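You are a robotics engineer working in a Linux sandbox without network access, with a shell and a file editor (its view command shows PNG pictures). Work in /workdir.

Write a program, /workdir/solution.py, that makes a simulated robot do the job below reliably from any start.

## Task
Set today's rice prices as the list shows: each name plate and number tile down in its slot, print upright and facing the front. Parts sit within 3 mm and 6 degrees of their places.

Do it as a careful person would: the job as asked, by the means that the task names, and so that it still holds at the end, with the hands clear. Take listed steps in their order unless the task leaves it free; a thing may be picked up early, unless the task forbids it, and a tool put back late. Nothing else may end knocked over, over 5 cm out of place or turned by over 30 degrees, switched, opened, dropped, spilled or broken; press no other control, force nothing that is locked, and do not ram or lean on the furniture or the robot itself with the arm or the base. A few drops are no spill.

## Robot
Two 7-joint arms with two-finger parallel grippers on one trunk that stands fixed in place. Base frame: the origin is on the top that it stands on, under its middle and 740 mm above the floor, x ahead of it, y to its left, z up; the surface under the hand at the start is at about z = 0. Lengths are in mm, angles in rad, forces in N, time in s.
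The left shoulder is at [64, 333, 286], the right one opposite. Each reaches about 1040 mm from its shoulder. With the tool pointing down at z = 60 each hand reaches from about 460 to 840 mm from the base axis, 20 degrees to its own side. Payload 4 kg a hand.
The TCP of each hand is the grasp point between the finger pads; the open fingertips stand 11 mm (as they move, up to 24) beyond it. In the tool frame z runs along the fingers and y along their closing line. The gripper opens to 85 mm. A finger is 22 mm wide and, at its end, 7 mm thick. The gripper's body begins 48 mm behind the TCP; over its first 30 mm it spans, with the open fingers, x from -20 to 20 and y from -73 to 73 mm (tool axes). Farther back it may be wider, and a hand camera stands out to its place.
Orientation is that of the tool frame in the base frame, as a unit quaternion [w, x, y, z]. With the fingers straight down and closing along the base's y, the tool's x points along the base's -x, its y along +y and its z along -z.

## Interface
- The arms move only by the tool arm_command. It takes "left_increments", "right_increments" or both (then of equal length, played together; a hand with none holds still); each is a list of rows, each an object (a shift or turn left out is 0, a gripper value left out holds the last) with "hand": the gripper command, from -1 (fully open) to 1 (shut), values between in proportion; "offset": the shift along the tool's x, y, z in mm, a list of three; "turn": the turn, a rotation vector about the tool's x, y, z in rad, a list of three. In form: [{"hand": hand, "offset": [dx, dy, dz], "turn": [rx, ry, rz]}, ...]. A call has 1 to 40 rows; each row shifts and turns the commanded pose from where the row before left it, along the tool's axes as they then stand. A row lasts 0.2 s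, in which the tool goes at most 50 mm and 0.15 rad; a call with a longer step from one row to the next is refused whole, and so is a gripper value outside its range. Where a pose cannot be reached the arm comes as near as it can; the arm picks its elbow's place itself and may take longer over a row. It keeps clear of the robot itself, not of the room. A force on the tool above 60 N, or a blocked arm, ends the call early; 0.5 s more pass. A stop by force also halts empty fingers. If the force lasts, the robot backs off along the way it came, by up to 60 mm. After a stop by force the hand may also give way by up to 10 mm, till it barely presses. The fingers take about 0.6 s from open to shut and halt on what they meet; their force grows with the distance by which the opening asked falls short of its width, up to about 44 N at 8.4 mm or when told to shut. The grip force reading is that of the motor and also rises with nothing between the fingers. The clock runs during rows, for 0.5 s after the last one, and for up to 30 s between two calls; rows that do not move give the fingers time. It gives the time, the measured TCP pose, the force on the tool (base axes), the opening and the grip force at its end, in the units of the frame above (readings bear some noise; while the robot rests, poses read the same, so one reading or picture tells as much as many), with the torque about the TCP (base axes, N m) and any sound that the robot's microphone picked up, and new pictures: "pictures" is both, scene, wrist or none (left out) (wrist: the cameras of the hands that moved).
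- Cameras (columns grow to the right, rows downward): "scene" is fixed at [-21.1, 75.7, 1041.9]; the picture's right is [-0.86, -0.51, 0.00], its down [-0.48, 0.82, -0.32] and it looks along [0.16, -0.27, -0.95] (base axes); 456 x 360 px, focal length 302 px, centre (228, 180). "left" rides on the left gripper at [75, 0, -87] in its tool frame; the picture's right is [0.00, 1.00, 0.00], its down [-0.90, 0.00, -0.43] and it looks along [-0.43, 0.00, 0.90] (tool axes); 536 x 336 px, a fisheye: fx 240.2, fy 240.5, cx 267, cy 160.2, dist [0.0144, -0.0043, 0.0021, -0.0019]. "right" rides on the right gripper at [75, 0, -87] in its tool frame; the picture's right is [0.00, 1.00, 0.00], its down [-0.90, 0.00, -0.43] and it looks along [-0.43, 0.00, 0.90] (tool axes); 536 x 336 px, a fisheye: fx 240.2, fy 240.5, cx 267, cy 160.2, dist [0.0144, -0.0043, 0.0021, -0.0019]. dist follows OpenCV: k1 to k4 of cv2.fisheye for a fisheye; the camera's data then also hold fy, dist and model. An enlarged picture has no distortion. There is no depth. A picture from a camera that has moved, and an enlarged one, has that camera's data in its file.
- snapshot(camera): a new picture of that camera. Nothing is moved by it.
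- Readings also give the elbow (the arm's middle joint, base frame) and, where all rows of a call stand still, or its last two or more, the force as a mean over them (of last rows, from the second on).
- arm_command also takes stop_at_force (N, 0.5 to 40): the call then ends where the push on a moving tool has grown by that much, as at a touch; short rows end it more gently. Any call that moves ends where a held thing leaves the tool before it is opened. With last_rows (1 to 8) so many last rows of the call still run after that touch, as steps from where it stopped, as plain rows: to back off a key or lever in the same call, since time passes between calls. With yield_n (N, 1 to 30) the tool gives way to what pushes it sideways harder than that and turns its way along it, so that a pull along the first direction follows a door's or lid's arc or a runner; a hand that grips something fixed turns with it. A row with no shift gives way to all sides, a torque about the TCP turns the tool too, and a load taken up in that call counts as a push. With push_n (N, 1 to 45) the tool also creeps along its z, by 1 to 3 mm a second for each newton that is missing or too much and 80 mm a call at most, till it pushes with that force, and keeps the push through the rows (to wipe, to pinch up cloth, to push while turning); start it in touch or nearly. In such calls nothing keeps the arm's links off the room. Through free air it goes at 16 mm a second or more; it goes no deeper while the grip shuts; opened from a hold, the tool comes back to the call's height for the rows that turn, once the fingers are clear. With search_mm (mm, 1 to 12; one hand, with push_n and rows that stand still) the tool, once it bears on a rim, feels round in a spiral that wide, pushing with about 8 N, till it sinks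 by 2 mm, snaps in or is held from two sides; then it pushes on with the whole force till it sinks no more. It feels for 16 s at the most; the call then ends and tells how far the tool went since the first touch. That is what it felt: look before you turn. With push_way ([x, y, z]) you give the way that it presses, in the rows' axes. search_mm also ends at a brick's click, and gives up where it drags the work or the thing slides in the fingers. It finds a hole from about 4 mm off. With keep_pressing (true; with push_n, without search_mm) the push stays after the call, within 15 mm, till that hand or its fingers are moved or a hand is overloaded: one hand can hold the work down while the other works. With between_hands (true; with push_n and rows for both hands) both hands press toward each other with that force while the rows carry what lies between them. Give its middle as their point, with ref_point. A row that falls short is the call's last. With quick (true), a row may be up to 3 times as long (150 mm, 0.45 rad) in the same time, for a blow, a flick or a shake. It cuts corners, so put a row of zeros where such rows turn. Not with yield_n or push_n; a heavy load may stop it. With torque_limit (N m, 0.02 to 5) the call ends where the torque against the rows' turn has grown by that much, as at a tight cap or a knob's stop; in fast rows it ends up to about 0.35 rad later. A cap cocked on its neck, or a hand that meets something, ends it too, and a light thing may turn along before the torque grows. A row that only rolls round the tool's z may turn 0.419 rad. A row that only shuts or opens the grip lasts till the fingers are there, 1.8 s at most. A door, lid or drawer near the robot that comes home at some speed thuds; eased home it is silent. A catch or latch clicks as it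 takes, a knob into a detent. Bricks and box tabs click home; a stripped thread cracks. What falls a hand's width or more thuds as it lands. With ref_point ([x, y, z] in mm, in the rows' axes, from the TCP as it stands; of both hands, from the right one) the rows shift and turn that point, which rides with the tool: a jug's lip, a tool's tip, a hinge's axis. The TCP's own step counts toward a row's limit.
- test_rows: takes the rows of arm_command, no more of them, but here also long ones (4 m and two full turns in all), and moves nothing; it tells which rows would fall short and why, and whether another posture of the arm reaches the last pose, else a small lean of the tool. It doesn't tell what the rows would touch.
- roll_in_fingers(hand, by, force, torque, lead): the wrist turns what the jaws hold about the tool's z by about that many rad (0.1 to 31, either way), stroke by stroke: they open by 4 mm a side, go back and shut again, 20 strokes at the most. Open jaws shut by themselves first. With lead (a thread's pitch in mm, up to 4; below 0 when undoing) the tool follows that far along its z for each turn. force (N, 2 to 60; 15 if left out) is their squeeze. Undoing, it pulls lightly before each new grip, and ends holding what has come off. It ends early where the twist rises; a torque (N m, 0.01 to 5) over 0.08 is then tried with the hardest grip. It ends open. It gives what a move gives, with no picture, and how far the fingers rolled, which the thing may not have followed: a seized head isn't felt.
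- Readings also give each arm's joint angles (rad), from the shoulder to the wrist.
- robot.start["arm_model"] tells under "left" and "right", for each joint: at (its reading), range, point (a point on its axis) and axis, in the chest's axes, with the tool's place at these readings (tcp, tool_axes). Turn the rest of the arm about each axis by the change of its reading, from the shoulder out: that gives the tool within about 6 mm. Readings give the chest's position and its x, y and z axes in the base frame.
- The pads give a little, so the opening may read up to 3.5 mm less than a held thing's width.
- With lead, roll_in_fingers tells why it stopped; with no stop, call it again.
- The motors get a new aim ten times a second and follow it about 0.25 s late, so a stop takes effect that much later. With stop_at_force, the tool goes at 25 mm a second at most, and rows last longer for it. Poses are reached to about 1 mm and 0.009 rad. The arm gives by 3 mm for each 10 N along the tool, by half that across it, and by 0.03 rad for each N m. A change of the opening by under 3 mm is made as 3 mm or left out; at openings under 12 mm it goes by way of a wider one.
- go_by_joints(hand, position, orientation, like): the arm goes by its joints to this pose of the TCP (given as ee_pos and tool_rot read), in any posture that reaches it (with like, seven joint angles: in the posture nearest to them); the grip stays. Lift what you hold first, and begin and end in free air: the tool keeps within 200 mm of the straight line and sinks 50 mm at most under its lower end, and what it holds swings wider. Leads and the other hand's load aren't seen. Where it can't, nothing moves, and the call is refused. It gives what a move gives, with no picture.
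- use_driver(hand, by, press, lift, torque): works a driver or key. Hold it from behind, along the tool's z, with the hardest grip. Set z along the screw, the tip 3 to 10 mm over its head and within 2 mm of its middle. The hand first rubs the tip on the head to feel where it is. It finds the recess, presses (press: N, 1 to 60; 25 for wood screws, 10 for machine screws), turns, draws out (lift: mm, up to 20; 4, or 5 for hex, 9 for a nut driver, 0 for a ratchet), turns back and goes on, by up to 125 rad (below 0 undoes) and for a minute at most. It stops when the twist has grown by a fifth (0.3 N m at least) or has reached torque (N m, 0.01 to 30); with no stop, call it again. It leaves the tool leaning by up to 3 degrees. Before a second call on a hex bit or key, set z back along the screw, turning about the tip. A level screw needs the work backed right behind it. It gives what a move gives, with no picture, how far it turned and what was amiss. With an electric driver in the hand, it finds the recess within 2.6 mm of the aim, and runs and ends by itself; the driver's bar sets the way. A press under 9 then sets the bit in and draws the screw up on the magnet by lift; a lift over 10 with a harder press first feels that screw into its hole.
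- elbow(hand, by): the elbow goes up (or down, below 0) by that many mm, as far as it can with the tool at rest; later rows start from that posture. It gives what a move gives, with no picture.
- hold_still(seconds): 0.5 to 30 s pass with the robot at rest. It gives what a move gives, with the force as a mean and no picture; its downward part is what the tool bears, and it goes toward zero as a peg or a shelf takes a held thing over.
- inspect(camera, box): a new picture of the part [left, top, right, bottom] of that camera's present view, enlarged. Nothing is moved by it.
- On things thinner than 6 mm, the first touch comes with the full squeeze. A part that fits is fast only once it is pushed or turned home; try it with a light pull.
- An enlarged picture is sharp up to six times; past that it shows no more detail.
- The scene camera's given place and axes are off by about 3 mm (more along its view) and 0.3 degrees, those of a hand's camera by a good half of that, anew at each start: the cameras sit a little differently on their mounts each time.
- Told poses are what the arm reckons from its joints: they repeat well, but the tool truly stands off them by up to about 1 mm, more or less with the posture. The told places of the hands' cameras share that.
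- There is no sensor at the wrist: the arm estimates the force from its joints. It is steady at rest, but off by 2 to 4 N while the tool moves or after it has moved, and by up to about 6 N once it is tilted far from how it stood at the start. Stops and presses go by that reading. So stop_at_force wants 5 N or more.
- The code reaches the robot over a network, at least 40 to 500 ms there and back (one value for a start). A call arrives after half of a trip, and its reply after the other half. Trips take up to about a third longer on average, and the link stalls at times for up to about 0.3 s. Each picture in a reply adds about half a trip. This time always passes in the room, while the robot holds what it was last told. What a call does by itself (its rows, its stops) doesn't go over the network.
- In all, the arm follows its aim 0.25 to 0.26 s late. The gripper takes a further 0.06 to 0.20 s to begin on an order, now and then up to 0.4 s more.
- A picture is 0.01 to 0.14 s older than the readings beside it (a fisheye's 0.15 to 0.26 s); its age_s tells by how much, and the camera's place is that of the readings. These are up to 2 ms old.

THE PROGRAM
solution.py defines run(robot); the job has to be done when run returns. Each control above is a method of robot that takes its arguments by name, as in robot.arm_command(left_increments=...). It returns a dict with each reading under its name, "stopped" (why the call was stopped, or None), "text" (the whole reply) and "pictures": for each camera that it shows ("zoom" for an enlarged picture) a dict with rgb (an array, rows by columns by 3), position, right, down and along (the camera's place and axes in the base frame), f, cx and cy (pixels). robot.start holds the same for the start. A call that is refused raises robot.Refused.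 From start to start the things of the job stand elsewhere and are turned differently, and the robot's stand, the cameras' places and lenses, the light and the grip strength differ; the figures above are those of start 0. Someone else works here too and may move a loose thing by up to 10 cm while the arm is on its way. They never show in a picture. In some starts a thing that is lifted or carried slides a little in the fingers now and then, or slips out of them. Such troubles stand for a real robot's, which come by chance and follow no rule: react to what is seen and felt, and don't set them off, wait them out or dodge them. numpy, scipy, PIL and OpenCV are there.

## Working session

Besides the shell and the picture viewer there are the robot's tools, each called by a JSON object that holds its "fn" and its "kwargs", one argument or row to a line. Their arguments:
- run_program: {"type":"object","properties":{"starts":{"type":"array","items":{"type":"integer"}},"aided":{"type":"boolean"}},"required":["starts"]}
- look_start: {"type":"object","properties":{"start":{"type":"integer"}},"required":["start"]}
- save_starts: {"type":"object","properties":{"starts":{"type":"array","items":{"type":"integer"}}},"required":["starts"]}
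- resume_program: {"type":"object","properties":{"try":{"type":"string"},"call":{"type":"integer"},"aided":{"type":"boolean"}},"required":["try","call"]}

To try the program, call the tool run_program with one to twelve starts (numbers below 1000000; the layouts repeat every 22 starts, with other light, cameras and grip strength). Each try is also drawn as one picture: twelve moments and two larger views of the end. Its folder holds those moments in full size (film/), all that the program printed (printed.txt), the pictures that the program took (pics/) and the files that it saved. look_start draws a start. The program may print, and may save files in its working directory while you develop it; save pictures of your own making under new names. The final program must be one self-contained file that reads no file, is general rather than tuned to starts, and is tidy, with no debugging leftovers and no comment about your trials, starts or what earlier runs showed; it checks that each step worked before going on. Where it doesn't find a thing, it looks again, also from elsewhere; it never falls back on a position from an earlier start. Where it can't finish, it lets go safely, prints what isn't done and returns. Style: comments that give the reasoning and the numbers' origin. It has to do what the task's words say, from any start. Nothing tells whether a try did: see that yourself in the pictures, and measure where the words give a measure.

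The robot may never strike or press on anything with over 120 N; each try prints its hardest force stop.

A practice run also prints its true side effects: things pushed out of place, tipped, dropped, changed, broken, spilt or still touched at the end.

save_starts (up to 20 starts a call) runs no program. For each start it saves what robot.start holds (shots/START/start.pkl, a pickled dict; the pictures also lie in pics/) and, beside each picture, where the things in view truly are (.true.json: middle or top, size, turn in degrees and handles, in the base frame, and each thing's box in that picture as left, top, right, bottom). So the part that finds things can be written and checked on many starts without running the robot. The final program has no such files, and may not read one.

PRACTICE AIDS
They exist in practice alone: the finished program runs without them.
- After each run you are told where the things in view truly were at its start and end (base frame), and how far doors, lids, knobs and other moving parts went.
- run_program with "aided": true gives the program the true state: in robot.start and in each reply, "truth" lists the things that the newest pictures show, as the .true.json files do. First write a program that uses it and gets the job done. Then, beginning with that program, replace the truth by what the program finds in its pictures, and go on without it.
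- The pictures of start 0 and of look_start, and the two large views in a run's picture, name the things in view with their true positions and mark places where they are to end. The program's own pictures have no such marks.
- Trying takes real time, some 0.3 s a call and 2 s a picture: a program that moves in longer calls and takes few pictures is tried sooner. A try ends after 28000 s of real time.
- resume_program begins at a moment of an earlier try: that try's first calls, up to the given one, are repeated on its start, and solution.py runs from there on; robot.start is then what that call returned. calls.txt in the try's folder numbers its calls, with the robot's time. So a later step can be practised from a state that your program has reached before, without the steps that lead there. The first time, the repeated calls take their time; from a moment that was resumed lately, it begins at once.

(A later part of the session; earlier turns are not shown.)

```bash
cd /workdir && cat src/i_plan.py
```

```text
# ---------------------------------------------------------------------------- planning
LIFT = 80.0    # a piece lifted by this has its foot 24 above its neighbours' tops


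def waiting(tool):
    """The tool drawn back along its fingers and LIFT higher. The camera's axis crosses the tool's
    70 ahead of the TCP, so from here it sees the place well."""
    far = backed(tool, LIFT / max(-tool[2, 2], 0.6))
    return raised(far, tool[2, 3] + LIFT - far[2, 3])


class Choice:
    """A way to do a step: with this hand and grip, from this waiting posture, at this socket if any,
    and with so much play between fingers and piece."""

    def __init__(self, cost=np.inf, hand=None, grip=None, posture=None, socket=None, play=ROOMY):
        self.cost, self.hand, self.grip, self.posture, self.socket, self.play = cost, hand, grip, posture, socket, play

    def __bool__(self):
        return self.hand is not None


class Planner:
    """The ways to bring one piece to one socket, with all else standing as it does now."""

    def __init__(self, world, piece, goal):
        self.world, self.piece, self.kind, self.goal = world, piece, piece.kind, goal
        self.boxes = world.boxes(but=piece)
        self.rooms = {hand: world.planning_room(hand) for hand in HANDS}
        self.known = {}

    def access(self, hand, frame, grip, play=ROOMY):
        """The waiting postures from which the hand can work on the piece in this pose, and their costs."""
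        key, shut = (hand, (frame @ grip).tobytes()), pinched(self.kind, grip)
            self.known[key] = self.find_access(hand, frame @ grip, shut, shut + play)

    def find_access(self, hand, tool, shut, wide):
        arm, room, nothing = self.world.arms[hand], self.rooms[hand], (np.zeros((0, 7)), np.zeros(0))
        # The hand comes from above, since unknown things may stand beside it.
        if tool[2, 2] > -0.4 or apply(tool, hand_shell(shut))[:, 2].min() < 0:
            return nothing
        down = arm.postures(tool)
        if not len(down):
            return nothing
        costs, free, good = arm.strain(down), room.clearance(down), np.ones(len(down), bool)
        for target in (raised(tool, LIFT), waiting(tool)):
            joints, there = arm.follow(down, target)
            good &= there & (arm.margin(joints) > 0.03) & (np.abs(joints - down).max(1) < 0.9)
            costs, free = np.maximum(costs, arm.strain(joints)), np.minimum(free, room.clearance(joints))
        good &= free > 4
        if not good.any():
            return nothing
        spare = hand_gap(tool, wide, self.boxes, (0, 12, 35, 70))
        if spare < 0.3 or min(hand_gap(raised(tool, up), shut, self.boxes, [0]) for up in (0, 25, 60)) < 0:
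            return nothing
        return joints[good], costs[good] + 12 / free[good] + 3 * ramp(spare, 5, 0) + 4 * (1 + tool[2, 2])

    def at_socket(self, hand, socket, grip):
        return self.access(hand, self.world.seat(socket), grip)

    def is_free(self, socket):
        """Nothing is in the socket or lies across it."""
        way_in = shell([piece_box(raised(self.world.seat(socket), SOCKET + 2), self.kind)], THICK - 0.5)
        return outside(way_in, self.boxes).min() > 0

    def setting_grips(self):
        """The grips with which the piece can stand upright under the hand."""
        return [(cost, grip) for cost, grip in grips(self.kind) if grip[2, 2] < -0.4 and grip[2, 3] > 0]

    def direct(self, frame, socket):
        """The cheapest way to take the piece from this pose and set it into the socket."""
        best = Choice()
        for (cost, grip), hand in itertools.product(self.setting_grips(), HANDS):
            cost += 0.6 * (hand in self.world.parked) + self.failures(frame @ grip)
            if cost + 0.8 > best.cost:    # no posture costs less than 0.4
                continue
            takes, take_costs = self.access(hand, frame, grip)
            puts, put_costs = self.at_socket(hand, socket, grip) if len(takes) else (takes, None)
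            if len(puts):
                costs = cost + take_costs + (put_costs + 0.7 * np.abs(takes[:, None] - puts).max(2)).min(1)
                if costs.min() < best.cost:
                    best = Choice(costs.min(), hand, grip, takes[costs.argmin()])
        return best

    def failures(self, tool):
        return sum(4 for failed in self.piece.failed if close_to(failed, tool, 12, 0.3))

    def free_sockets(self):
        """The piece's home first, then the others of its kind from near to far."""
        sockets = [socket for socket, (kind, _) in SOCKETS.items() if kind == self.kind and self.is_free(socket)]
        return sorted(sockets, key=lambda socket: (socket != self.piece.home) *
                      gap(self.world.seat(socket), self.world.seat(self.goal))[0])

    def relays(self):
        """The free sockets from which a fresh grip can take the piece to the goal, with that step's cost."""
        steps = {socket: self.direct(self.world.seat(socket), self.goal) for socket in self.free_sockets()
                 if socket != self.goal}
        return {socket: steps[socket].cost for socket in sorted(steps, key=lambda s: steps[s].cost) if steps[socket]}

    def outlet(self, hand, grip):
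        return self.setting(hand, grip, [self.goal]) or self.setting(hand, grip, self.relays)

    def setting(self, hand, grip, sockets):
        """The way into the first of the sockets that this hand gets to with this grip."""
        for socket in sockets if grip[2, 3] > 0 else ():
            postures, costs = self.at_socket(hand, socket, grip)
            if len(costs) and self.is_free(socket):
                costs = costs + 0.7 * np.abs(postures - self.world.joints(hand)).max(1)
                return Choice(costs.min(), hand, grip, postures[costs.argmin()], socket)
        return Choice()

    def receiving(self, giver, grip):
        """The grips with which the other hand can take the piece from this one, and then set it down."""
        hand = other_hand(giver)
        for sockets in ([self.goal], self.relays):
            for _, other in self.setting_grips():
                if pinched(self.kind, other) == THICK and self.setting(hand, other, sockets) \
                        and hands_gap(self.kind, grip, other) > 4:
                    yield other

    def taking(self):
        """How to pick the piece up: for the goal, for a relay by another socket, or else in any way from
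        which it gets there. The last ways cost 8 more, as they take several steps."""
        frame, best = self.world.where(self.piece), Choice()
        if len(self.piece.likely_flips()) == 1:
            best = self.direct(frame, self.goal)
            for socket, rest in self.relays.items() if best.cost > 8 else ():
                relayed = self.direct(frame, socket)
                relayed.cost += rest + 2
                best = min(best, relayed, key=lambda option: option.cost)
        if best.cost > 12:
            best = self.indirect(frame, grips(self.kind), ROOMY, best)
        if best.cost > 18:
            best = self.indirect(frame, makeshift_grips(self.kind, frame, self.world.chance), TIGHT, best)
        return best

    def indirect(self, frame, offered, play, best):
        """The cheapest of the offered grips, if it beats best, from which the piece gets to a socket or into
        the other hand, whichever way round its print turns out to be."""
        options = []
        for (cost, grip), hand in itertools.product(offered, HANDS):
            postures, costs = self.access(hand, frame, grip, play)
            if len(costs):
                cost += 8 + costs.min() + self.failures(frame @ grip)
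                options.append(Choice(cost, hand, grip, postures[costs.argmin()], play=play))
        for option in sorted(options, key=lambda option: option.cost)[:25]:
            held = [flip @ option.grip for flip in self.piece.likely_flips()]
            if option.cost < best.cost and all(self.outlet(option.hand, grip) or any(
                    True for _ in self.receiving(option.hand, grip)) for grip in held):
                return option
        return best

    def shifts(self, frame):
        """Level shifts, the best first, along which the piece at most rubs on things and which gain it room.
        With 50 all round any grip fits."""
        posts = [block(pose((*arm.column[0, :2], 0)), (170, 170, 300)) for arm in self.world.arms.values()]
        posts.append(block(pose(), (170, 170, 300)))    # the hand needs more room at the arms' and the mast's feet
        box = piece_box(frame, self.kind)
        core, outline = shell(grown([box], -2.5), 7), shell([box], 15)
        rubbing = min(outside(core, self.boxes).min() - 0.5, 0)
        low, high = self.world.bounds()

        def room(shift):
            return np.minimum(outside(outline + shift, self.boxes + posts), 50).mean()

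        gains = []
        for bearing in range(0, 360, 10):
            for length in range(5, 181, 5):
                shift = length * direction(bearing, 0)
                x, y = (frame[:3, 3] + shift)[:2]
                if outside(core + shift, self.boxes).min() < rubbing or not (60 < x < high[0] and low[1] + 90 < y < high[1] - 90):
                    break
                if length % 30 == 0:
                    gains.append((room(shift) - room(0) - length / 25, shift))
        return [shift for gain, shift in sorted(gains, key=lambda option: -option[0]) if gain > 2]

    def dragging(self):
        """How the shut fingertips can press on top of the piece and drag it: a choice and a shift."""
        frame, chance = self.world.where(self.piece), self.world.chance
        points, normals, _ = skin(self.kind, 7)
        normals = unit(normals) @ frame[:3, :3].T
        tops = np.flatnonzero(normals[:, 2] > 0.65)
        options = []
        for top in chance.choice(tops, 150) if len(tops) else ():
            lean, point = chance.normal(size=3) * (0.4, 0.4, 0), points[top] * np.where(SIZE[self.kind] > THICK, 0.6, 1)
            tool = pose(apply(frame, point), lean) @ pose(turn=(0, 0, chance.uniform(0, 2 * np.pi))) @ pose(turn=(0, np.pi, 0))
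            corner = np.abs(normals[top] @ tool[:3, :2]) @ (11, 7)    # the tips' lowest corner is what touches
            tool = pose(corner * normals[top]) @ backed(tool, fingertip(0))
            for hand in HANDS:
                postures, costs = self.find_access(hand, tool, 0, 0)
                if len(costs):
                    cost = costs.min() + np.linalg.norm(point) / 8
                    options.append(Choice(cost, hand, inverse(frame) @ tool, postures[costs.argmin()]))
        options.sort(key=lambda option: option.cost)
        for shift, option in itertools.product(self.shifts(frame)[:40], options[:15]):
            arm, joints = self.world.arms[option.hand], option.posture[None]
            track = [pose(part * shift) @ frame @ option.grip for part in np.linspace(0, 1, 10)]
            for tool in track + [waiting(track[-1])]:
                joints, there = arm.follow(joints, tool)
                if not (there[0] and arm.margin(joints)[0] > 0.03 and self.rooms[option.hand].clearance(joints)[0] > 4
                        and hand_gap(tool, 0, self.boxes, (0, 30)) > 1):
                    break
            else:
                return option, shift
        raise NoWay("no grip gets at it, and it cannot be dragged out")

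    def meeting(self, tool, back):
        """Postures in which the hand that holds the piece offers it, and the other hand waits so far back
        from this pose in the piece's frame. Each arm comes from its own side."""
        world, giver = self.world, self.piece.hand
        taker, tools = other_hand(giver), {giver: self.piece.grip, other_hand(giver): tool}
        wrists = unit(np.array([backed(tools[hand], 200)[:3, 3] for hand in HANDS]))
        leftward = unit(wrists[0] - wrists[1])
        inward = unit(np.cross(leftward, np.cross(leftward, wrists.sum(0) + 1e-3)))
        own = pose_of_axes((0, 0, 0), inward, leftward, np.cross(inward, leftward))
        # The lower and the nearer the middle, the better; a piece that slips then has less far to fall.
        places = grid((330, 260, 400), (0, -110, 110), (250, 330, 420), (60, 90, 25, -10), (0, -30, 30))
        prices = np.abs(places - places[0]) @ (1 / 200, 1 / 300, 1 / 200, 1 / 100, 1 / 100)
        best = (np.inf, None, None)
        for price, (*at, dip, bearing) in sorted(zip(prices, places.tolist())):
            if price + 3 > best[0]:    # two postures hardly cost less than 3
                break
            frame = pose(at, (0, 0, np.radians(bearing))) @ pose(turn=(0, np.radians(dip), 0)) @ inverse(own)
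            if not len(world.arms[taker].postures(frame @ tool)):
                continue
            cost, offer = world.best_posture(giver, [(price, frame @ tools[giver])], self.rooms[giver])
            if cost > best[0] or offer is None:
                continue
            arm, near = world.arms[taker], world.arms[taker].postures(frame @ tool)
            far, there = arm.follow(near, backed(frame @ tool, back))
            free = np.minimum(world.room(taker, offer, close=True).clearance(near, world.load(taker)),
                              world.room(taker, offer).clearance(far, world.load(taker)) + 10)
            good = there & (arm.margin(far) > 0.05) & (np.abs(far - near).max(1) < 0.9) & (free > 20)
            costs = np.where(good, cost + np.maximum(arm.strain(near), arm.strain(far)) + 30 / np.maximum(free, 20), np.inf)
            if costs.min() < best[0]:
                best = (costs.min(), offer, far[costs.argmin()])
        return best[1:]
```

```bash
cd /workdir && cat src/k_job.py src/z_dev.py
```

```text
# ---------------------------------------------------------------------------- the job
class Job(Surveyor):
    """The steps that bring a piece nearer to its slot, each with its check, and their order."""

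    rounds = 0    # how often the list has been gone through

    def measure(self, hand, socket):
        """Renew the socket's place from close by, which also cancels the arm's own error of about 1 mm.
        Edges that fit have a support of 0.5 or more. Returns the picture."""
        owner = socket[0]
        picture = self.zoom(hand, apply(self.seat(socket), grid((-90, 90), (-75, 75), (-18, 28))))
        frame, support = self.thing(owner).settle([picture], self.frames[owner], 6, self.boxes(but=owner))
        if support < 0.42 or not close_to(frame, self.frames[owner], 5, 0.03):
            self.find_again(owner, hand)
            raise Trouble(f"the {NAMES[owner]} was not where it had been")
        self.frames[owner] = frame
        return picture

    def shows_top(self, picture, piece):
        """Whether the piece's colour shows where its top should be, or that place is hidden."""
        tone = top_tone(picture, piece.kind, self.where(piece))
        return tone is None or tone_gap(shades(piece.tone), tone).min() < 0.25

    def is_there(self, hand, piece):
        if piece.socket:
            return self.shows_top(self.measure(hand, piece.socket), piece)
        picture = self.zoom(hand, shell(grown([piece_box(piece.frame, piece.kind)], 15), 200))
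        return self.fit(piece, self.clues(piece, [picture]), piece.frame, (1, 1, 1, 0.02, 0.02, 0.02))[1] > FOUND / 3

    def pinch(self, hand, piece, grip):
        """Bring the open fingers round the piece, by feel and lined up anew 40 before it, and shut them."""
        frame, begin, opening = self.where(piece), self.tool(hand), self.opening(hand)
        tool = frame @ grip
        try:
            for back in (40, 0):
                if self.feel(hand, backed(tool, back)) > 3:
                    raise Trouble("the fingers met something on their way to it")
                if back:
                    self.reach(hand, backed(tool, back), within=1.0)
            self.rows(hand, [{"hand": 1}, {}])
            if not self.holds(hand, piece.kind, grip):
                raise Trouble("the fingers missed it")
        except Trouble:
            piece.doubt(frame, grip)
            self.set_opening(hand, opening)
            self.glide(hand, backed(self.tool(hand), 40), begin)
            raise
        # The pads centre the piece; in their plane the grip is as the tool has come to stand.
        missed = apply(inverse(tool), self.tool(hand)[:3, 3]) * (1, 0, 1)
        piece.hand, piece.grip, piece.socket = hand, grip @ pose(missed), None

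    def lift(self, hand, tool):
        """Rise to this pose, even if the piece slips out on the way."""
        try:
            self.reach(hand, tool)
        except Trouble:
            self.glide(hand, tool)
            raise

    def take(self, piece, choice):
        hand, grip = choice.hand, choice.grip
        self.set_opening(hand, pinched(piece.kind, grip) + choice.play)
        self.go(hand, choice.posture)
        if not self.is_there(hand, piece):
            piece.doubt(self.where(piece), grip)
            raise Trouble("it was not where it had been")
        self.pinch(hand, piece, grip)
        self.lift(hand, raised(self.tool(hand), LIFT))

    def drag(self, piece, choice, shift):
        """Press on the piece and draw it along. 8 N is twice the force reading's drift."""
        hand, frame = choice.hand, self.where(piece)
        self.set_opening(hand, 0)
        self.go(hand, choice.posture)
        piece.rest(frame, lost=True)
        try:
            if self.feel(hand, backed(frame @ choice.grip, -2)) > 8:
                raise Trouble("the fingers met something on their way to it")
            piece.frame = pose(shift) @ frame
            self.glide(hand, self.tool(hand), pose(shift) @ self.tool(hand), speed=30, push_n=8, push_way=self.down(hand))
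        finally:
            self.glide(hand, backed(self.tool(hand), 30), waiting(self.tool(hand)))

    def insert(self, hand, seated):
        """Lower the piece by feel; tells whether it is in. On the rim or its lead-in the tool stops
        10 or more above its aim, while a piece that has slid in the fingers makes up to about 5.
        A mere brush with the lead-in stops it too, so it feels twice before it searches."""
        def is_in():
            return self.tool(hand)[2, 3] < seated[2, 3] + 6.5

        self.reach(hand, raised(seated, LIFT), raised(seated, SOCKET + 16), within=0.8)
        for _ in range(2):
            self.feel(hand, raised(seated, -3))
            if is_in():
                return True
        self.rows(hand, [{}] * 3, push_n=10, push_way=self.down(hand), search_mm=4)
        return is_in()

    def let_go(self, piece, socket=None):
        hand, frame, wide = piece.hand, self.where(piece), gape(piece.kind, piece.grip)
        piece.rest(frame, socket, lost=socket is None)
        self.rows(hand, [{"hand": 1 - 2 * wide / WIDE}, {}])
        self.reach(hand, backed(self.tool(hand), 40), waiting(self.tool(hand)))

    def put(self, piece, choice):
        hand, socket = choice.hand, choice.socket
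        self.go(hand, choice.posture)
        self.measure(hand, socket)
        seated = self.seat(socket) @ piece.grip
        try:
            if not self.insert(hand, seated):
                piece.shaky = True
                raise Trouble("it did not go into the socket")
        except Trouble:
            self.lift(hand, raised(seated, LIFT))
            raise
        self.let_go(piece, socket)
        if not self.shows_top(self.zoom(hand, shell([piece_box(self.seat(socket), piece.kind)], 100)), piece):
            piece.rest(self.seat(socket), lost=True)
            raise Trouble("it does not stand in the socket")

    def gauge(self, piece, hands):
        """Measure the grip with these hands' cameras; tells whether the piece was made out. It can only
        have slid and turned in the pads' plane; whatever else the pictures show is the arms' own error."""
        frame = self.where(piece)
        box = piece_box(frame, piece.kind)
        pictures = [self.zoom(hand, shell(grown([box], 18), 200)) for hand in hands]
        clues = [held_clue(picture, box, piece.density) for picture in pictures]
        closing = np.rint(np.abs(piece.grip[:3, 1]))
        free = np.r_[1 - closing, closing]
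        seen, sure = max((self.fit(piece, clues, guess, np.repeat((1.5, 0.01), 3) * (1 + 2 * free))
                          for guess in slid(clues, piece.kind, frame, free)), key=lambda result: result[1])
        if sure < FAINT:
            return False
        change = inverse(frame) @ seen
        piece.grip = inverse(nudged(np.eye(4), np.r_[change[:3, 3], turn_of(change)] * free)) @ piece.grip
        if len(piece.likely_flips()) > 1:
            piece.learn(sum(against_flips(picture, piece.kind, seen, ()) for picture in pictures))
        return True

    def meet(self, piece, planner, tools, back):
        """Bring the other hand to wait before the first of these poses at the piece that it gets to."""
        giver = piece.hand
        for tool in tools:
            offer, wait = planner.meeting(tool, back)
            if offer is not None:
                self.go(giver, offer)
                self.travel(other_hand(giver), wait)
                return tool
        raise NoWay("the hands find no place to meet")

    def show(self, piece, planner):
        """Show the piece to the other hand's camera, since a hand's own sees it edge on. Chance has a
        say in the view, so that a second one differs from the first."""
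        other = other_hand(piece.hand)
        hiding = placed(piece.grip, hand_boxes(self.opening(piece.hand)))
        face = grid(*[np.linspace(-half, half, 7) for half in SIZE[piece.kind] / 2 * (1, 0, 1)])
        options = []
        for side, roll, lean in itertools.product((-1, 1), np.arange(4) * np.pi / 2, (-0.45, 0.45)):
            camera = backed(pose(turn=(side * np.pi / 2, 0, 0)) @ pose(turn=(0, 0, roll)) @ pose(turn=(lean, 0, 0)), 220)
            rays = face - camera[:3, 3]
            hidden = np.mean(np.min([crossing(box, camera[:3, 3], rays) for box in hiding], axis=0) < 1)
            options.append((hidden + 0.1 * side + 0.3 * self.chance.random(), camera @ AIM @ inverse(self.eye[other])))
        self.set_opening(other, WIDE)
        piece.shaky = False    # if the look fails, the next touch has to tell
        self.meet(piece, planner, [tool for _, tool in sorted(options, key=lambda option: option[0])], 0)
        if not self.gauge(piece, [other]):
            raise Trouble("it cannot be made out in the fingers")
        if len(piece.likely_flips()) > 1:    # take the likeliest way round; the last look at the board will tell
            piece.against[1:] += 6

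    def hand_over(self, piece, planner):
        giver, taker, held = piece.hand, other_hand(piece.hand), piece.grip
        self.set_opening(taker, THICK + 14)
        grip = self.meet(piece, planner, first(12, planner.receiving(giver, held)), 100)
        self.gauge(piece, HANDS)
        if hands_gap(piece.kind, piece.grip, grip) < 2:
            raise Trouble("it has slid in the fingers")
        self.pinch(taker, piece, grip)
        try:
            self.rows(giver, [{"hand": 1 - 2 * gape(piece.kind, held) / WIDE}, {}])
        finally:
            self.lift(giver, backed(self.tool(giver), 100))
        self.gauge(piece, [giver])

    def lay_down(self, piece):
        """Lower the piece onto the table, far from all known things and where the overview shows bare wood."""
        hand, scene = piece.hand, self.overview[0]
        spots = grid(np.arange(200, 440, 30), np.arange(*self.bounds()[:, 1], 30), [0])
        around = spots[:, None] + grid((-60, 0, 60), (-60, 0, 60), [0])
        costs = 10 * scene.read(scene.project(around), layers(scene)["foreign"]).mean(1)
        costs += 10 * ramp(outside(spots, self.boxes(but=piece)), 120, 0) + np.abs(spots[:, 1] - self.where(piece)[1, 3]) / 200
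        choices = [(cost, pose(spot + 220 * UP, (0, 0, roll)) @ pose(turn=(0, np.pi, 0)))
                   for cost, spot in zip(costs, spots) for roll in np.arange(4) * np.pi / 2]
        joints = self.best_posture(hand, choices, self.planning_room(hand))[1]
        if joints is None:
            raise NoWay("there is no room to lay it down")
        self.go(hand, joints)
        self.feel(hand, raised(self.tool(hand), -220))
        self.let_go(piece)

    def put_down(self, piece):
        """Let go safely: in any free socket, or else on the table."""
        with contextlib.suppress(Trouble):
            planner = Planner(self, piece, piece.home)
            choice = planner.setting(piece.hand, piece.grip, planner.free_sockets())
            if choice and len(piece.likely_flips()) == 1:
                self.put(piece, choice)
        for _ in range(3):
            with contextlib.suppress(Trouble):
                if piece.hand:
                    self.lay_down(piece)

    def advance(self, piece, goal):
        """Do the next step for this piece, whatever state it is in."""
        if piece.lost:
            return self.search(piece)
        planner = Planner(self, piece, goal)
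        if not piece.hand:
            choice = planner.taking()
            if choice:
                return self.take(piece, choice)
            # One that lies on top of something would fall if dragged; it waits for its neighbours to go first.
            if piece.socket or (self.rounds == 0 and piece.frame[2, 3] > 20):
                raise Hopeless("no grip gets at it")
            return self.drag(piece, *planner.dragging())
        if piece.shaky or len(piece.likely_flips()) > 1:
            return self.show(piece, planner)
        choice = planner.outlet(piece.hand, piece.grip)
        return self.put(piece, choice) if choice else self.hand_over(piece, planner)

    def place(self, piece, goal):
        """A piece takes two steps, or about six after a slip; 30 leave room for several mishaps. After
        the same trouble for the third time the piece has to wait for the next round."""
        troubles = []
        for _ in range(30):
            if piece.socket == goal:
                return
            try:
                self.advance(piece, goal)
            except Trouble as trouble:
                print(f"{piece}: {trouble}")
                troubles.append(str(trouble)[:30])
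                if isinstance(trouble, Hopeless) or troubles.count(troubles[-1]) == 3:
                    break
        if piece.hand:
            self.put_down(piece)

    def stands_right(self, picture, piece):
        """Whether the picture shows the piece in its slot, and its print no other way than it should be.
        What was known of the print before counts for 12 rows at most, half of a clear view's."""
        seat, others = self.seat(piece.socket), self.boxes(but=piece)
        frame = piece_model(piece.kind).align([picture], seat, (5, 0, 14, 0, 0.12, 0), others)
        frame, sure = self.fit(piece, self.clues(piece, [picture]), frame, (2, 0.5, 2, 0.01, 0.03, 0.01))
        against = against_flips(picture, piece.kind, frame, others) + np.minimum(piece.against - piece.against[0], 12)
        return sure > FOUND and is_seated(frame, seat) and against[0] + 8 < against[1:].min()

    def check(self):
        """Look at the board from its front, from up to four places. A piece that none of them shows
        upright in its slot counts as lost, and so gets a closer look in the next round."""
        doubtful = [piece for piece in self.wanted if piece.socket and piece.socket[0] == "board"]
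        board = self.thing("board")
        outline = shell(placed(self.frames["board"], board.boxes), 100)
        for hand in HANDS:
            self.set_opening(hand, WIDE)
        for hand in first(4, self.views(outline.mean(0), 290, self.front_ways("board", (50, 60, 40, 68)))):
            picture = self.zoom(hand, outline)
            frame, support = board.settle([picture], self.frames["board"], 6)
            if support > 0.42:
                self.frames["board"] = frame
                doubtful = [piece for piece in doubtful if not self.stands_right(picture, piece)]
            if not doubtful:
                return
        for piece in doubtful:
            print(f"{piece}: it is not seen to stand right")
            piece.rest(self.where(piece), lost=True)

    def undone(self):
        """The slots that do not have their pieces yet. Stray pieces come first, as they may be in the way.
        Then, from the low step up, no set piece is taller than the next, so the hand has most room."""
        steps = [(piece, ("board", slot)) for slot, piece in enumerate(self.wanted) if piece.socket != ("board", slot)]
        return sorted(steps, key=lambda step: step[0].socket is not None)

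    def work(self):
        try:
            self.survey()
        except Trouble as trouble:
            print(f"{trouble}; looking again")
            self.survey()
        for self.rounds in range(4):
            for piece, goal in self.undone():
                self.place(piece, goal)
            with contextlib.suppress(Trouble):
                self.check()
            if not self.undone():
                return

    def finish(self):
        for hand in sorted(HANDS, key=lambda hand: hand in self.parked):
            with contextlib.suppress(Trouble):
                self.park(hand)


import pickle, time, traceback, sys, io, copy, os, json
np.set_printoptions(suppress=True, precision=2, linewidth=200)
def _xy(F): return np.array([F[0,3],F[1,3],F[2,3],np.degrees(yaw_of(F))])
def _d(A,B):
    D=inverse(A)@B; return f"{D[:3,3].round(1)} {np.degrees(turn_of(D)).round(1)}"
class DevJob(Job):
    def __init__(self, robot):
        self.log=[]; self.truth={}; self.extra={}; self.ncalls=0; self.stage=''
        super().__init__(robot)
    def call(self, control, **a):
        self.ncalls+=1
        try: return super().call(control, **a)
        except Trouble as e: self.note(f'   CALL {control}: {e}'); raise
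        finally:
            r=self.reading
            txt=[l for l in r['text'].split('\n') if not l.startswith(('left_','right_','chest','clock','taken')) and 'joints allow' not in l and 'f, cx and cy' not in l]
            if (r['stopped'] or txt) and a.get('stop_at_force') is None: print('   reply',control,r['stopped'],txt)
    def picture(self, camera, data):
        p=super().picture(camera,data)
        self.log.append(dict(camera=camera,data={k:(cv2.imencode('.png',v)[1] if k=='rgb' else v) for k,v in data.items()},mounts=dict(self.mount),cast=dict(self.cast),frames=dict(self.frames),
            pieces=[{k:copy.copy(v) for k,v in q.__dict__.items() if k!='density'} for q in self.pieces],truth=self.reading.get('truth'),stage=self.stage,call=self.ncalls,parked=set(self.parked),
            reading={k:v for k,v in self.reading.items() if k not in('pictures','truth','text','arm_model')}))
        return p
    def note(self, text): print(f"[{self.reading['clock']:.0f}s c{self.ncalls} p{len(self.log)-1}] {text}")
    def near(self,point):
        T=[t for t in self.reading.get('truth') or [] if 'rice plate' in t['name'] or 'tile' in t['name']]
        return min(T,key=lambda t:np.linalg.norm(np.array(t['centre'])-point)) if T else None
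    def versus(self,F):
        t=self.near(F[:3,3])
        return f"| true {t['name']} {apply(inverse(F),t['centre']).round(1)} tilt {t['tilt']}/{np.degrees(np.arccos(F[2,2])):.0f}" if t else ''
    def survey(self):
        self.stage='survey'; super().survey()
        self.note(f"survey {[(k,_xy(F)) for k,F in self.frames.items()]} match {[p.home[1] for p in self.wanted]} gaps {np.array([tone_gap(p.tone,c) for p,c in zip(self.wanted,self.cells)])}")
        self.note(f"mounts {[_d(np.eye(4),self.mount[h]) for h in HANDS]}")
        self.learnt=dict(cells=self.cells,wanted=[self.pieces.index(p) for p in self.wanted],usual=self.usual,density=[p.density for p in self.pieces],lookouts=self.lookouts,nalbum=len(self.log))
    def measure(self,hand,socket):
        self.stage='measure'; before=self.frames[socket[0]]; p=super().measure(hand,socket); o=socket[0]
        self.note(f"measure {socket} moved {_d(before,self.frames[o])} support {self.thing(o).polish([p],self.frames[o],(.1,.1,.1,0,0,0),self.boxes(but=o))[1]:.2f}"); return p
    def shows_top(self,picture,piece):
        tone=top_tone(picture,piece.kind,self.where(piece))
        self.note(f"  top {None if tone is None else round(float(tone_gap(shades(piece.tone),tone).min()),2)} {self.versus(self.where(piece))}"); return super().shows_top(picture,piece)
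    def feel(self,hand,target):
        short=super().feel(hand,target); self.note(f"  feel short {short:.1f} {_d(target,self.tool(hand))} f {self.reading[hand+'_ft_force']} {self.reading['stopped']}"); return short
    def insert(self,hand,seated):
        ok=super().insert(hand,seated); self.note(f"  insert {ok} at {(self.tool(hand)-seated)[:3,3]}"); return ok
    def take(self,piece,c):
        self.note(f"--- take {piece} {c.hand} cost {c.cost:.1f} grip at {c.grip[:3,3].round()} way {c.grip[:3,2]} closing {c.grip[:3,1]}"); super().take(piece,c)
    def put(self,piece,c):
        self.note(f"put {c.socket} {c.hand}"); super().put(piece,c)
    def fit(self,piece,clues,frame,freedom):
        r=super().fit(piece,clues,frame,freedom)
        if self.stage not in('locate','gauge'): self.note(f"  fit {r[1]:.2f} {_d(self.where(piece),r[0])} {self.versus(r[0])}")
        return r
    def search(self,piece):
        self.stage='search'; self.note(f"SEARCH from {piece.frame[:3,3]}"); super().search(piece)
    def best_pose(self,piece,pictures,place):
        F,sure=super().best_pose(piece,pictures,place); self.note(f"  best_pose near {place} n {len(pictures)}: {sure:.2f} at {F[:3,3]} up {F[2,:3]} {self.versus(F)}"); return F,sure
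    def locate(self,piece,place):
        self.stage='locate'; ok=super().locate(piece,place); self.stage='search'
        if ok: self.note(f"LOCATED {piece.socket} against {piece.against} {self.versus(self.where(piece))}")
        return ok
    def gauge(self,piece,hands):
        self.stage='gauge'; g=piece.grip; ok=super().gauge(piece,hands); self.note(f"  gauged {ok} {hands} {_d(inverse(g),inverse(piece.grip))} against {piece.against} {self.versus(self.where(piece))}"); return ok
    def show(self,piece,planner): self.note('SHOW'); super().show(piece,planner)
    def hand_over(self,piece,planner): self.note('HAND OVER'); super().hand_over(piece,planner)
    def check(self): self.stage='check'; self.note('check'); super().check()
    def is_there(self,hand,piece): self.stage='there'; return super().is_there(hand,piece)
    def advance(self,piece,goal):
        if getattr(self,'learnt',None) and 'states' in self.learnt: pass
        try: return super().advance(piece,goal)
        except Trouble as e: self.note(f"TROUBLE {piece}: {e}"); raise
Test=DevJob
#TEST

def run(robot):
    OLD=sys.stdout; BUF=sys.stdout=io.StringIO()
    job=Test(robot); t0=time.process_time()
    try: job.work(); job.finish()
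    except Exception: traceback.print_exc(file=sys.stdout)
    print('END undone',[g[1] for _,g in job.undone()],'cpu',round(time.process_time()-t0),'clock',job.reading['clock'])
    pickle.dump(job.log,open('log.pkl','wb')); pickle.dump(getattr(job,'learnt',None),open('learnt.pkl','wb'))
    out=BUF.getvalue(); open('out.txt','w').write(out); sys.stdout=OLD
    print('\n'.join(l[:160] for l in out.split('\n') if any(k in l for k in ('TROUBLE','Trouble','Error','END','not seen','again'))))
```

```bash
cd /workdir && cat src/j_survey.py
```

```text
# ---------------------------------------------------------------------------- surveying and searching
WAYS = [direction(0, 90)] + [direction(bearing, dip) for bearing in range(0, 360, 30) for dip in (75, 62, 50, 35)]
FROM_ABOVE = [(5 * (1 + way[2]), way) for way in WAYS if way[2] < -0.7]
# Where to look for each thing: about this x, within so many mm of it and degrees of facing the robot.
AREAS = {"list": (580, 180, 30), "board": (320, 220, 36), "tile": (320, 260, 54), "plate": (320, 260, 54)}
NAMES = {"list": "list", "board": "board", "tile": "tile holder", "plate": "plate holder"}
# A chance likeness is marked under 0.25; a thing that is there 0.4 to 0.8, and a piece 0.5 or more in good light.
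FAINT, FOUND, PLAIN = 0.26, 0.33, 0.36


def first(count, items):
    return itertools.islice(items, count)


def is_seated(frame, seat):
    """A socket's play keeps a piece that is down in it within the task's 3 mm and 6 degrees. One that is
    caught on the rim is at least 6 too high and 0.12 rad aslant. The limits lie in between, and beyond
    what a picture errs by (2.5 mm, 0.04 rad)."""
    return close_to(frame, seat, 4.5, 0.085)


class Surveyor(World):
    """Finds the things, reads the list, and searches for lost pieces."""

    def __init__(self, robot):
        super().__init__(robot)
        self.lookouts, self.overview, self.album = {}, [], []    # postures and pictures from before the work
        self.cells, self.wanted, self.usual, self.first_scenery = [], [], [], None

    def survey(self):
        for hand in HANDS:    # up and back is away from the list, which leans the other way
            tool = self.tool(hand)
            tool[0, 3], tool[2, 3] = min(tool[0, 3], 310), 410
            self.glide(hand, tool, speed=200, rest=2)
        self.lookouts = {hand: self.joints(hand) for hand in HANDS}
        self.overview = [self.snapshot(camera) for camera in ("scene",) + HANDS]
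        self.frames, self.parked, self.album = {}, set(), list(self.overview)
        for owner, (x, depth, yaw_span) in AREAS.items():
            self.find(owner, self.album, flat_pose(x, 0, -np.pi / 2), (depth, 800), yaw_span)
        for hand in HANDS:
            self.calibrate(hand)
        self.read_list()
        for kind in BASES:
            self.read_holder(kind)
        self.match()
        self.learn_scenery()

    def from_above(self, places):
        """For each place (x, y) a picture from high above it, and the scene camera's of that moment."""
        for x, y in places:
            for hand in first(1, self.views(np.array([x, y, 0]), 500, FROM_ABOVE)):
                yield [self.snapshot(hand), self.snapshot("scene")]

    def find(self, owner, pictures, middle, extent, yaw_span):
        """Find a thing within extent of the pose middle. While in doubt, add pictures from elsewhere."""
        more = self.from_above(middle[:2, 3] + grid((-0.3, 0.3), (0, -0.55, 0.55)) * extent)
        while True:
            frame, sure = self.thing(owner).find(pictures, middle, extent, yaw_span, self.boxes(but=owner))
            added = [] if sure > PLAIN else next(more, [])
            if not added:
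                break
            pictures += added
        if sure < FAINT:
            raise Trouble(f"the {NAMES[owner]} is not to be seen")
        self.frames[owner] = frame

    def find_again(self, owner, hand):
        """A thing may have been moved by 100 and turned."""
        self.find(owner, [self.snapshot(hand), self.snapshot("scene")], self.frames[owner], (130, 130), 45)

    def close_up(self, hand, points):
        self.album.append(self.zoom(hand, points))
        return self.album[-1]

    def calibrate(self, hand):
        """A camera sits a few mm off its told place, more than the slots' lead-in. Views of the board
        with the hand turned three ways tell the camera's place from the board's."""
        board, start = self.thing("board"), self.frames["board"]
        rims, sightings = shell(placed(start, RIM_BOXES), 50), []
        for roll in (0, 90, 180):
            for _ in first(2, self.views(rims.mean(0), 270, FROM_ABOVE, [hand], (roll - 22, roll, roll + 22))):
                picture = self.close_up(hand, rims)
                frame, _ = board.settle([picture], start, 12)
                frame, support = board.polish([picture], frame, (3, 3, 3, 0.01, 0.01, 0.01))
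                if support > 0.45:
                    sightings += board.sight([picture], frame, 3.0, ())
                    sightings[-1].lock(frame, 0.6)
                    break
        if len(sightings) < 2:
            raise Trouble(f"the {hand} camera does not make out the board")
        # Expected sizes: the board stands level on the table; the mount's errors are as the manual says.
        scale = np.array([10, 10, 0.5, 0.0005, 0.0005, 0.05, 1.8, 1.8, 1.8, 0.003, 0.003, 0.003])

        def poses(change):
            return nudged(start, (change * scale)[:6]), nudged(np.eye(4), (change * scale)[6:])

        def misfit(change, firm):    # the edges of one view share that view's pose error, so they count less
            frame, mount = poses(change)
            return np.concatenate([0.3 * seen.misfit(frame, seen.picture.told @ mount, firm)
                                   for seen in sightings] + [change])

        rough = least_squares(misfit, np.zeros(12), args=(True,)).x
        self.frames["board"], self.mount[hand] = poses(least_squares(misfit, rough, args=(False,)).x)

    def front_ways(self, owner, dips):
        """Ways to look at a thing: best squarely at its front, at the first dip."""
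        facing = np.degrees(yaw_of(self.frames[owner])) + 90
        return [(abs(aside) / 25 + abs(dip - dips[0]) / 20, direction(facing + aside, dip))
                for aside in (0, -25, 25, -50, 50, -75, 75) for dip in dips]

    def read_list(self):
        """Each cell's tone, from the margins beside its print."""
        sheet = list_thing()
        margins = np.array([on_sheet(grid((left + 4, left + 7, right - 7, right - 4), np.linspace(low + 4, top - 4, 15)))
                            for left, right, low, top in CELLS])
        middle = apply(self.frames["list"], margins.mean((0, 1)))
        for hand in first(4, self.views(middle, 430, self.front_ways("list", (40, 30, 55)), rolls=(-90, 90))):
            picture = self.close_up(hand, apply(self.frames["list"], on_sheet(grid((-150, 215), (-5, 280)))))
            frame, _ = sheet.settle([picture], self.frames["list"], 12)
            frame, support = sheet.polish([picture], frame, (3, 3, 3, 0.02, 0.01, 0.02))
            seen = [points[picture.sees(points)] for points in apply(frame, margins)]
            if support > 0.55 and min(map(len, seen)) >= 20:
                self.cells = [np.median(picture.tone_at(points), axis=0) for points in seen]
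                return
            self.find_again("list", hand)
        raise Trouble("the list cannot be read")

    def read_holder(self, kind):
        holder, pieces = self.thing(kind), [piece for piece in self.pieces if piece.kind == kind]
        for _ in range(2):
            middle = apply(self.frames[kind], 38 * UP)
            for hand in first(2, self.views(middle, 290, self.front_ways(kind, (60, 72, 85)))):
                picture = self.close_up(hand, shell(placed(self.frames[kind], holder.boxes), 100))
                frame, support = holder.settle([picture], self.frames[kind], 12, self.boxes(but=kind))
                found = [top_tone(picture, kind, frame @ SOCKETS[piece.socket][1]) for piece in pieces]
                if support > 0.5 and all(tone is not None for tone in found):
                    self.frames[kind] = frame
                    for piece, tone in zip(pieces, found):
                        piece.tone = tone
                    return
                self.find_again(kind, hand)
        raise Trouble(f"the pieces in the {NAMES[kind]} cannot be made out")

    def match(self):
        """Give each cell its own piece. A piece's tone lies within about 0.12 of its cell's."""
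        gaps = np.array([[tone_gap(piece.tone, cell) + 100 * (piece.kind != kind) for piece in self.pieces]
                         for cell, (kind, _) in zip(self.cells, SLOTS)])
        slots, chosen = linear_sum_assignment(gaps ** 2)
        if gaps[slots, chosen].max() > 0.33:
            raise Trouble("the pieces' colours do not match the list")
        self.wanted = [self.pieces[number] for number in chosen]
        for piece in self.pieces:
            paints = [piece.tone] + [cell for cell, wanted in zip(self.cells, self.wanted) if wanted is piece]
            piece.density = tone_density(np.concatenate([shades(tone) for tone in paints]), (1, 2, 2.4))

    def scenery(self, but=None):
        """What pictures should show but for this piece, as groups of boxes and their tone densities."""
        groups = [placed(self.frames[owner], boxes) for owner, boxes in (
            ("list", grown(LIST_BOXES[:1], 3)), ("list", grown(LIST_BOXES[1:], 2)), ("board", STEP_BOXES),
            ("board", grown(RIM_BOXES, 1)), ("plate", BODIES["plate"]), ("tile", BODIES["tile"]))]
        pieces = self.others(but)
        return (groups + [[piece_box(self.where(piece), piece.kind)] for piece in pieces],
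                self.usual + [piece.density for piece in pieces])

    def learn_scenery(self):
        """The tones of the table with its clutter, and of the six groups that are not pieces."""
        groups, _ = self.scenery()
        labels = np.concatenate([picture.render(groups)[1].ravel() for picture in self.album])
        seen = np.concatenate([picture.tones().reshape(-1, 3) for picture in self.album])
        self.usual = [tone_density(seen[labels == label], (1.5, 0.8, 0.8)) for label in range(7)]
        self.usual[1] += sum(piece.density for piece in self.wanted)    # the sheet shows the pieces' likenesses
        self.first_scenery = self.scenery()

    # ------------------------------------------------------------------------ loose pieces
    def clues(self, piece, pictures, scenery=None):
        return [Clue(picture, *(scenery or self.scenery(piece)), piece.density) for picture in pictures]

    def leads(self, piece):
        """Places at which a lost piece may be: where the overview has changed to its colour, where it
        was last, and what shows from above all round that. It may fly and bounce some 300 far."""
        last = piece.frame[:3, 3]
        places = grid(np.arange(-450, 450, 7) + last[0], np.arange(-450, 450, 7) + last[1], np.arange(4, 140, 7))
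        places = places[(places[:, 0] > 0) & (places[:, 0] < self.bounds()[1, 0])]
        weights = 1 / (1 + (np.linalg.norm(places - last, axis=1) / 500) ** 2)
        before = np.maximum(agreement(self.clues(piece, self.overview, self.first_scenery), places), 0)

        def changes(pictures):
            return peaks(places, (agreement(self.clues(piece, pictures), places) - before) * weights, 2)

        for hand in sorted(HANDS, key=lambda hand: hand in self.parked):
            with contextlib.suppress(NoWay):
                self.travel(hand, self.lookouts[hand])
        pictures = [self.snapshot(camera) for camera in ("scene",) + HANDS]
        for kind in BASES:    # it may also have gone with its holder; from this far, 8 mm is still in doubt
            frame, sure = self.thing(kind).find(pictures, self.frames[kind], (130, 130), 45, self.boxes(but=kind))
            if sure > PLAIN and not close_to(frame, self.frames[kind], 8, 0.06):
                self.frames[kind] = frame
        yield from changes(pictures)
        yield last * (1, 1, 0.4)
        for added in self.from_above(last[:2] + [(0, 0), (60, -200), (60, 200), (-130, 0), (150, 0)]):
            pictures += added
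            yield from changes(pictures)
            yield from changes(added)

    def search(self, piece):
        for hand in HANDS:
            self.set_opening(hand, WIDE)
        tried = []
        for place in self.leads(piece):
            if all(np.linalg.norm((place - old)[:2]) > 45 for old in tried):
                tried.append(place)
                if self.locate(piece, place):
                    return
        raise Hopeless("it is lost and not to be seen")

    def fit(self, piece, clues, frame, freedom):
        """The pose near frame at which the piece's edges fit, and a mark from 0 to 1 for how well
        its edges and its colour are seen there. Of several views, two have to show the colour."""
        model, pictures = piece_model(piece.kind), [clue.picture for clue in clues]
        for _ in range(2):
            frame, support = model.polish(pictures, frame, freedom, self.boxes(but=piece))
        covers = np.array([cover([clue], piece.kind, frame[None, :3, 3], frame[None, :3, :3], 4) for clue in clues])
        shares = np.sort(covers[:, 0, 0] / np.maximum(covers[:, 1, 0], SIZE[piece.kind][0] * THICK))
        return frame, support * np.sqrt(max(shares[-2:].min(), 0))

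    def best_pose(self, piece, pictures, place):
        """The pose near place that fits these pictures best, and its mark."""
        clues, boxes = self.clues(piece, pictures), self.boxes(but=piece)

        def loose(guess):    # one that would reach into the table or another thing is marked down
            frame, sure = self.fit(piece, clues, guess, (3, 3, 3, 0.1, 0.1, 0.1))
            core = shell(grown([piece_box(frame, piece.kind)], -2), 10)
            sunk = ((core[:, 2] < 0) | (outside(core, boxes) < 0)).mean()
            return frame, sure * (1 - 0.5 * ramp(sunk, 0.05, 0.4))

        def best(results):
            return max(results, key=lambda result: result[1])

        seats = [self.seat(socket) for socket, (kind, _) in SOCKETS.items() if kind == piece.kind]
        seats = [seat for seat in seats if outside(seat[:3, 3], boxes) > 0 and gap(seat, pose(place))[0] < 130]
        places = place * (1, 1, 0) + grid(np.arange(-90, 91, 4), np.arange(-90, 91, 4), np.arange(3, 150, 4))
        found = best([(pose(place), 0)] + [self.fit(piece, clues, seat, (1.5, 1, 1, 0.01, 0.01, 0.01)) for seat in seats]
                     + [loose(guess) for spot in peaks(places, agreement(clues, places), 3)
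                        for guess in lying(clues, piece.kind, spot)])
        # A shadow's edge may have been taken for the piece's own, so poses close by get their chance.
        for _ in range(3 if found[1] > FOUND / 2 else 0):
            shakes = self.chance.normal(size=(10, 6)) * (3, 3, 3, 0.05, 0.05, 0.05)
            found = best([found] + [loose(nudged(found[0], shake)) for shake in shakes])
        return found

    def locate(self, piece, place):
        """Look closely at a place from three sides; tells whether the piece is there."""
        boxes = [box for box in self.boxes(but=piece) if outside(place + 12 * UP, [box]) > 0]
        ways = [(2 * self.chance.random() + 8 * abs(way[2] + 0.88)
                 + 4 * any(crossing(box, place + 12 * UP, -way) < np.inf for box in boxes), way) for way in WAYS]
        around = place + grid((-90, 90), (-90, 90), (-10, 30))
        pictures = [self.zoom(hand, around) for hand in first(3, self.views(place, 260, ways, apart=40))]
        frame, sure = self.best_pose(piece, pictures, place)
        if sure < FOUND or len(pictures) < 2:
            return False
        corners = shell([piece_box(frame, piece.kind)], 100)
        if corners[:, 2].max() < THICK + 3 and abs(frame[2, 1]) > 0.995:    # flat on the table, then exactly so
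            x, y = unit(frame[:3, 0] * (1, 1, 0)), np.sign(frame[2, 1]) * UP
            frame = pose_of_axes((*frame[:2, 3], THICK / 2), x, y, np.cross(x, y))
        piece.rest(frame)
        self.read_print(piece, pictures)
        for socket, (kind, _) in SOCKETS.items():
            if kind == piece.kind and len(piece.likely_flips()) == 1 and is_seated(piece.frame, self.seat(socket)):
                piece.rest(None, socket)
                break
        return True

    def read_print(self, piece, pictures):
        """Which way round a loose piece is: from these pictures, or else from a look at each face."""
        piece.against = np.zeros(4)
        for picture in pictures:
            piece.learn(against_flips(picture, piece.kind, piece.frame, self.boxes(but=piece)))
        for normal in (piece.frame[:3, 1], -piece.frame[:3, 1]):
            if len(piece.likely_flips()) > 1 and abs(normal[2]) < 0.95:
                ways = [(4 * (1 + way @ normal), way) for way in WAYS if way @ normal < -0.4]
                for hand in first(1, self.views(piece.frame[:3, 3], 230, ways)):
                    picture = self.zoom(hand, shell([piece_box(piece.frame, piece.kind)], 100))
                    piece.learn(against_flips(picture, piece.kind, piece.frame, self.boxes(but=piece)))
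```

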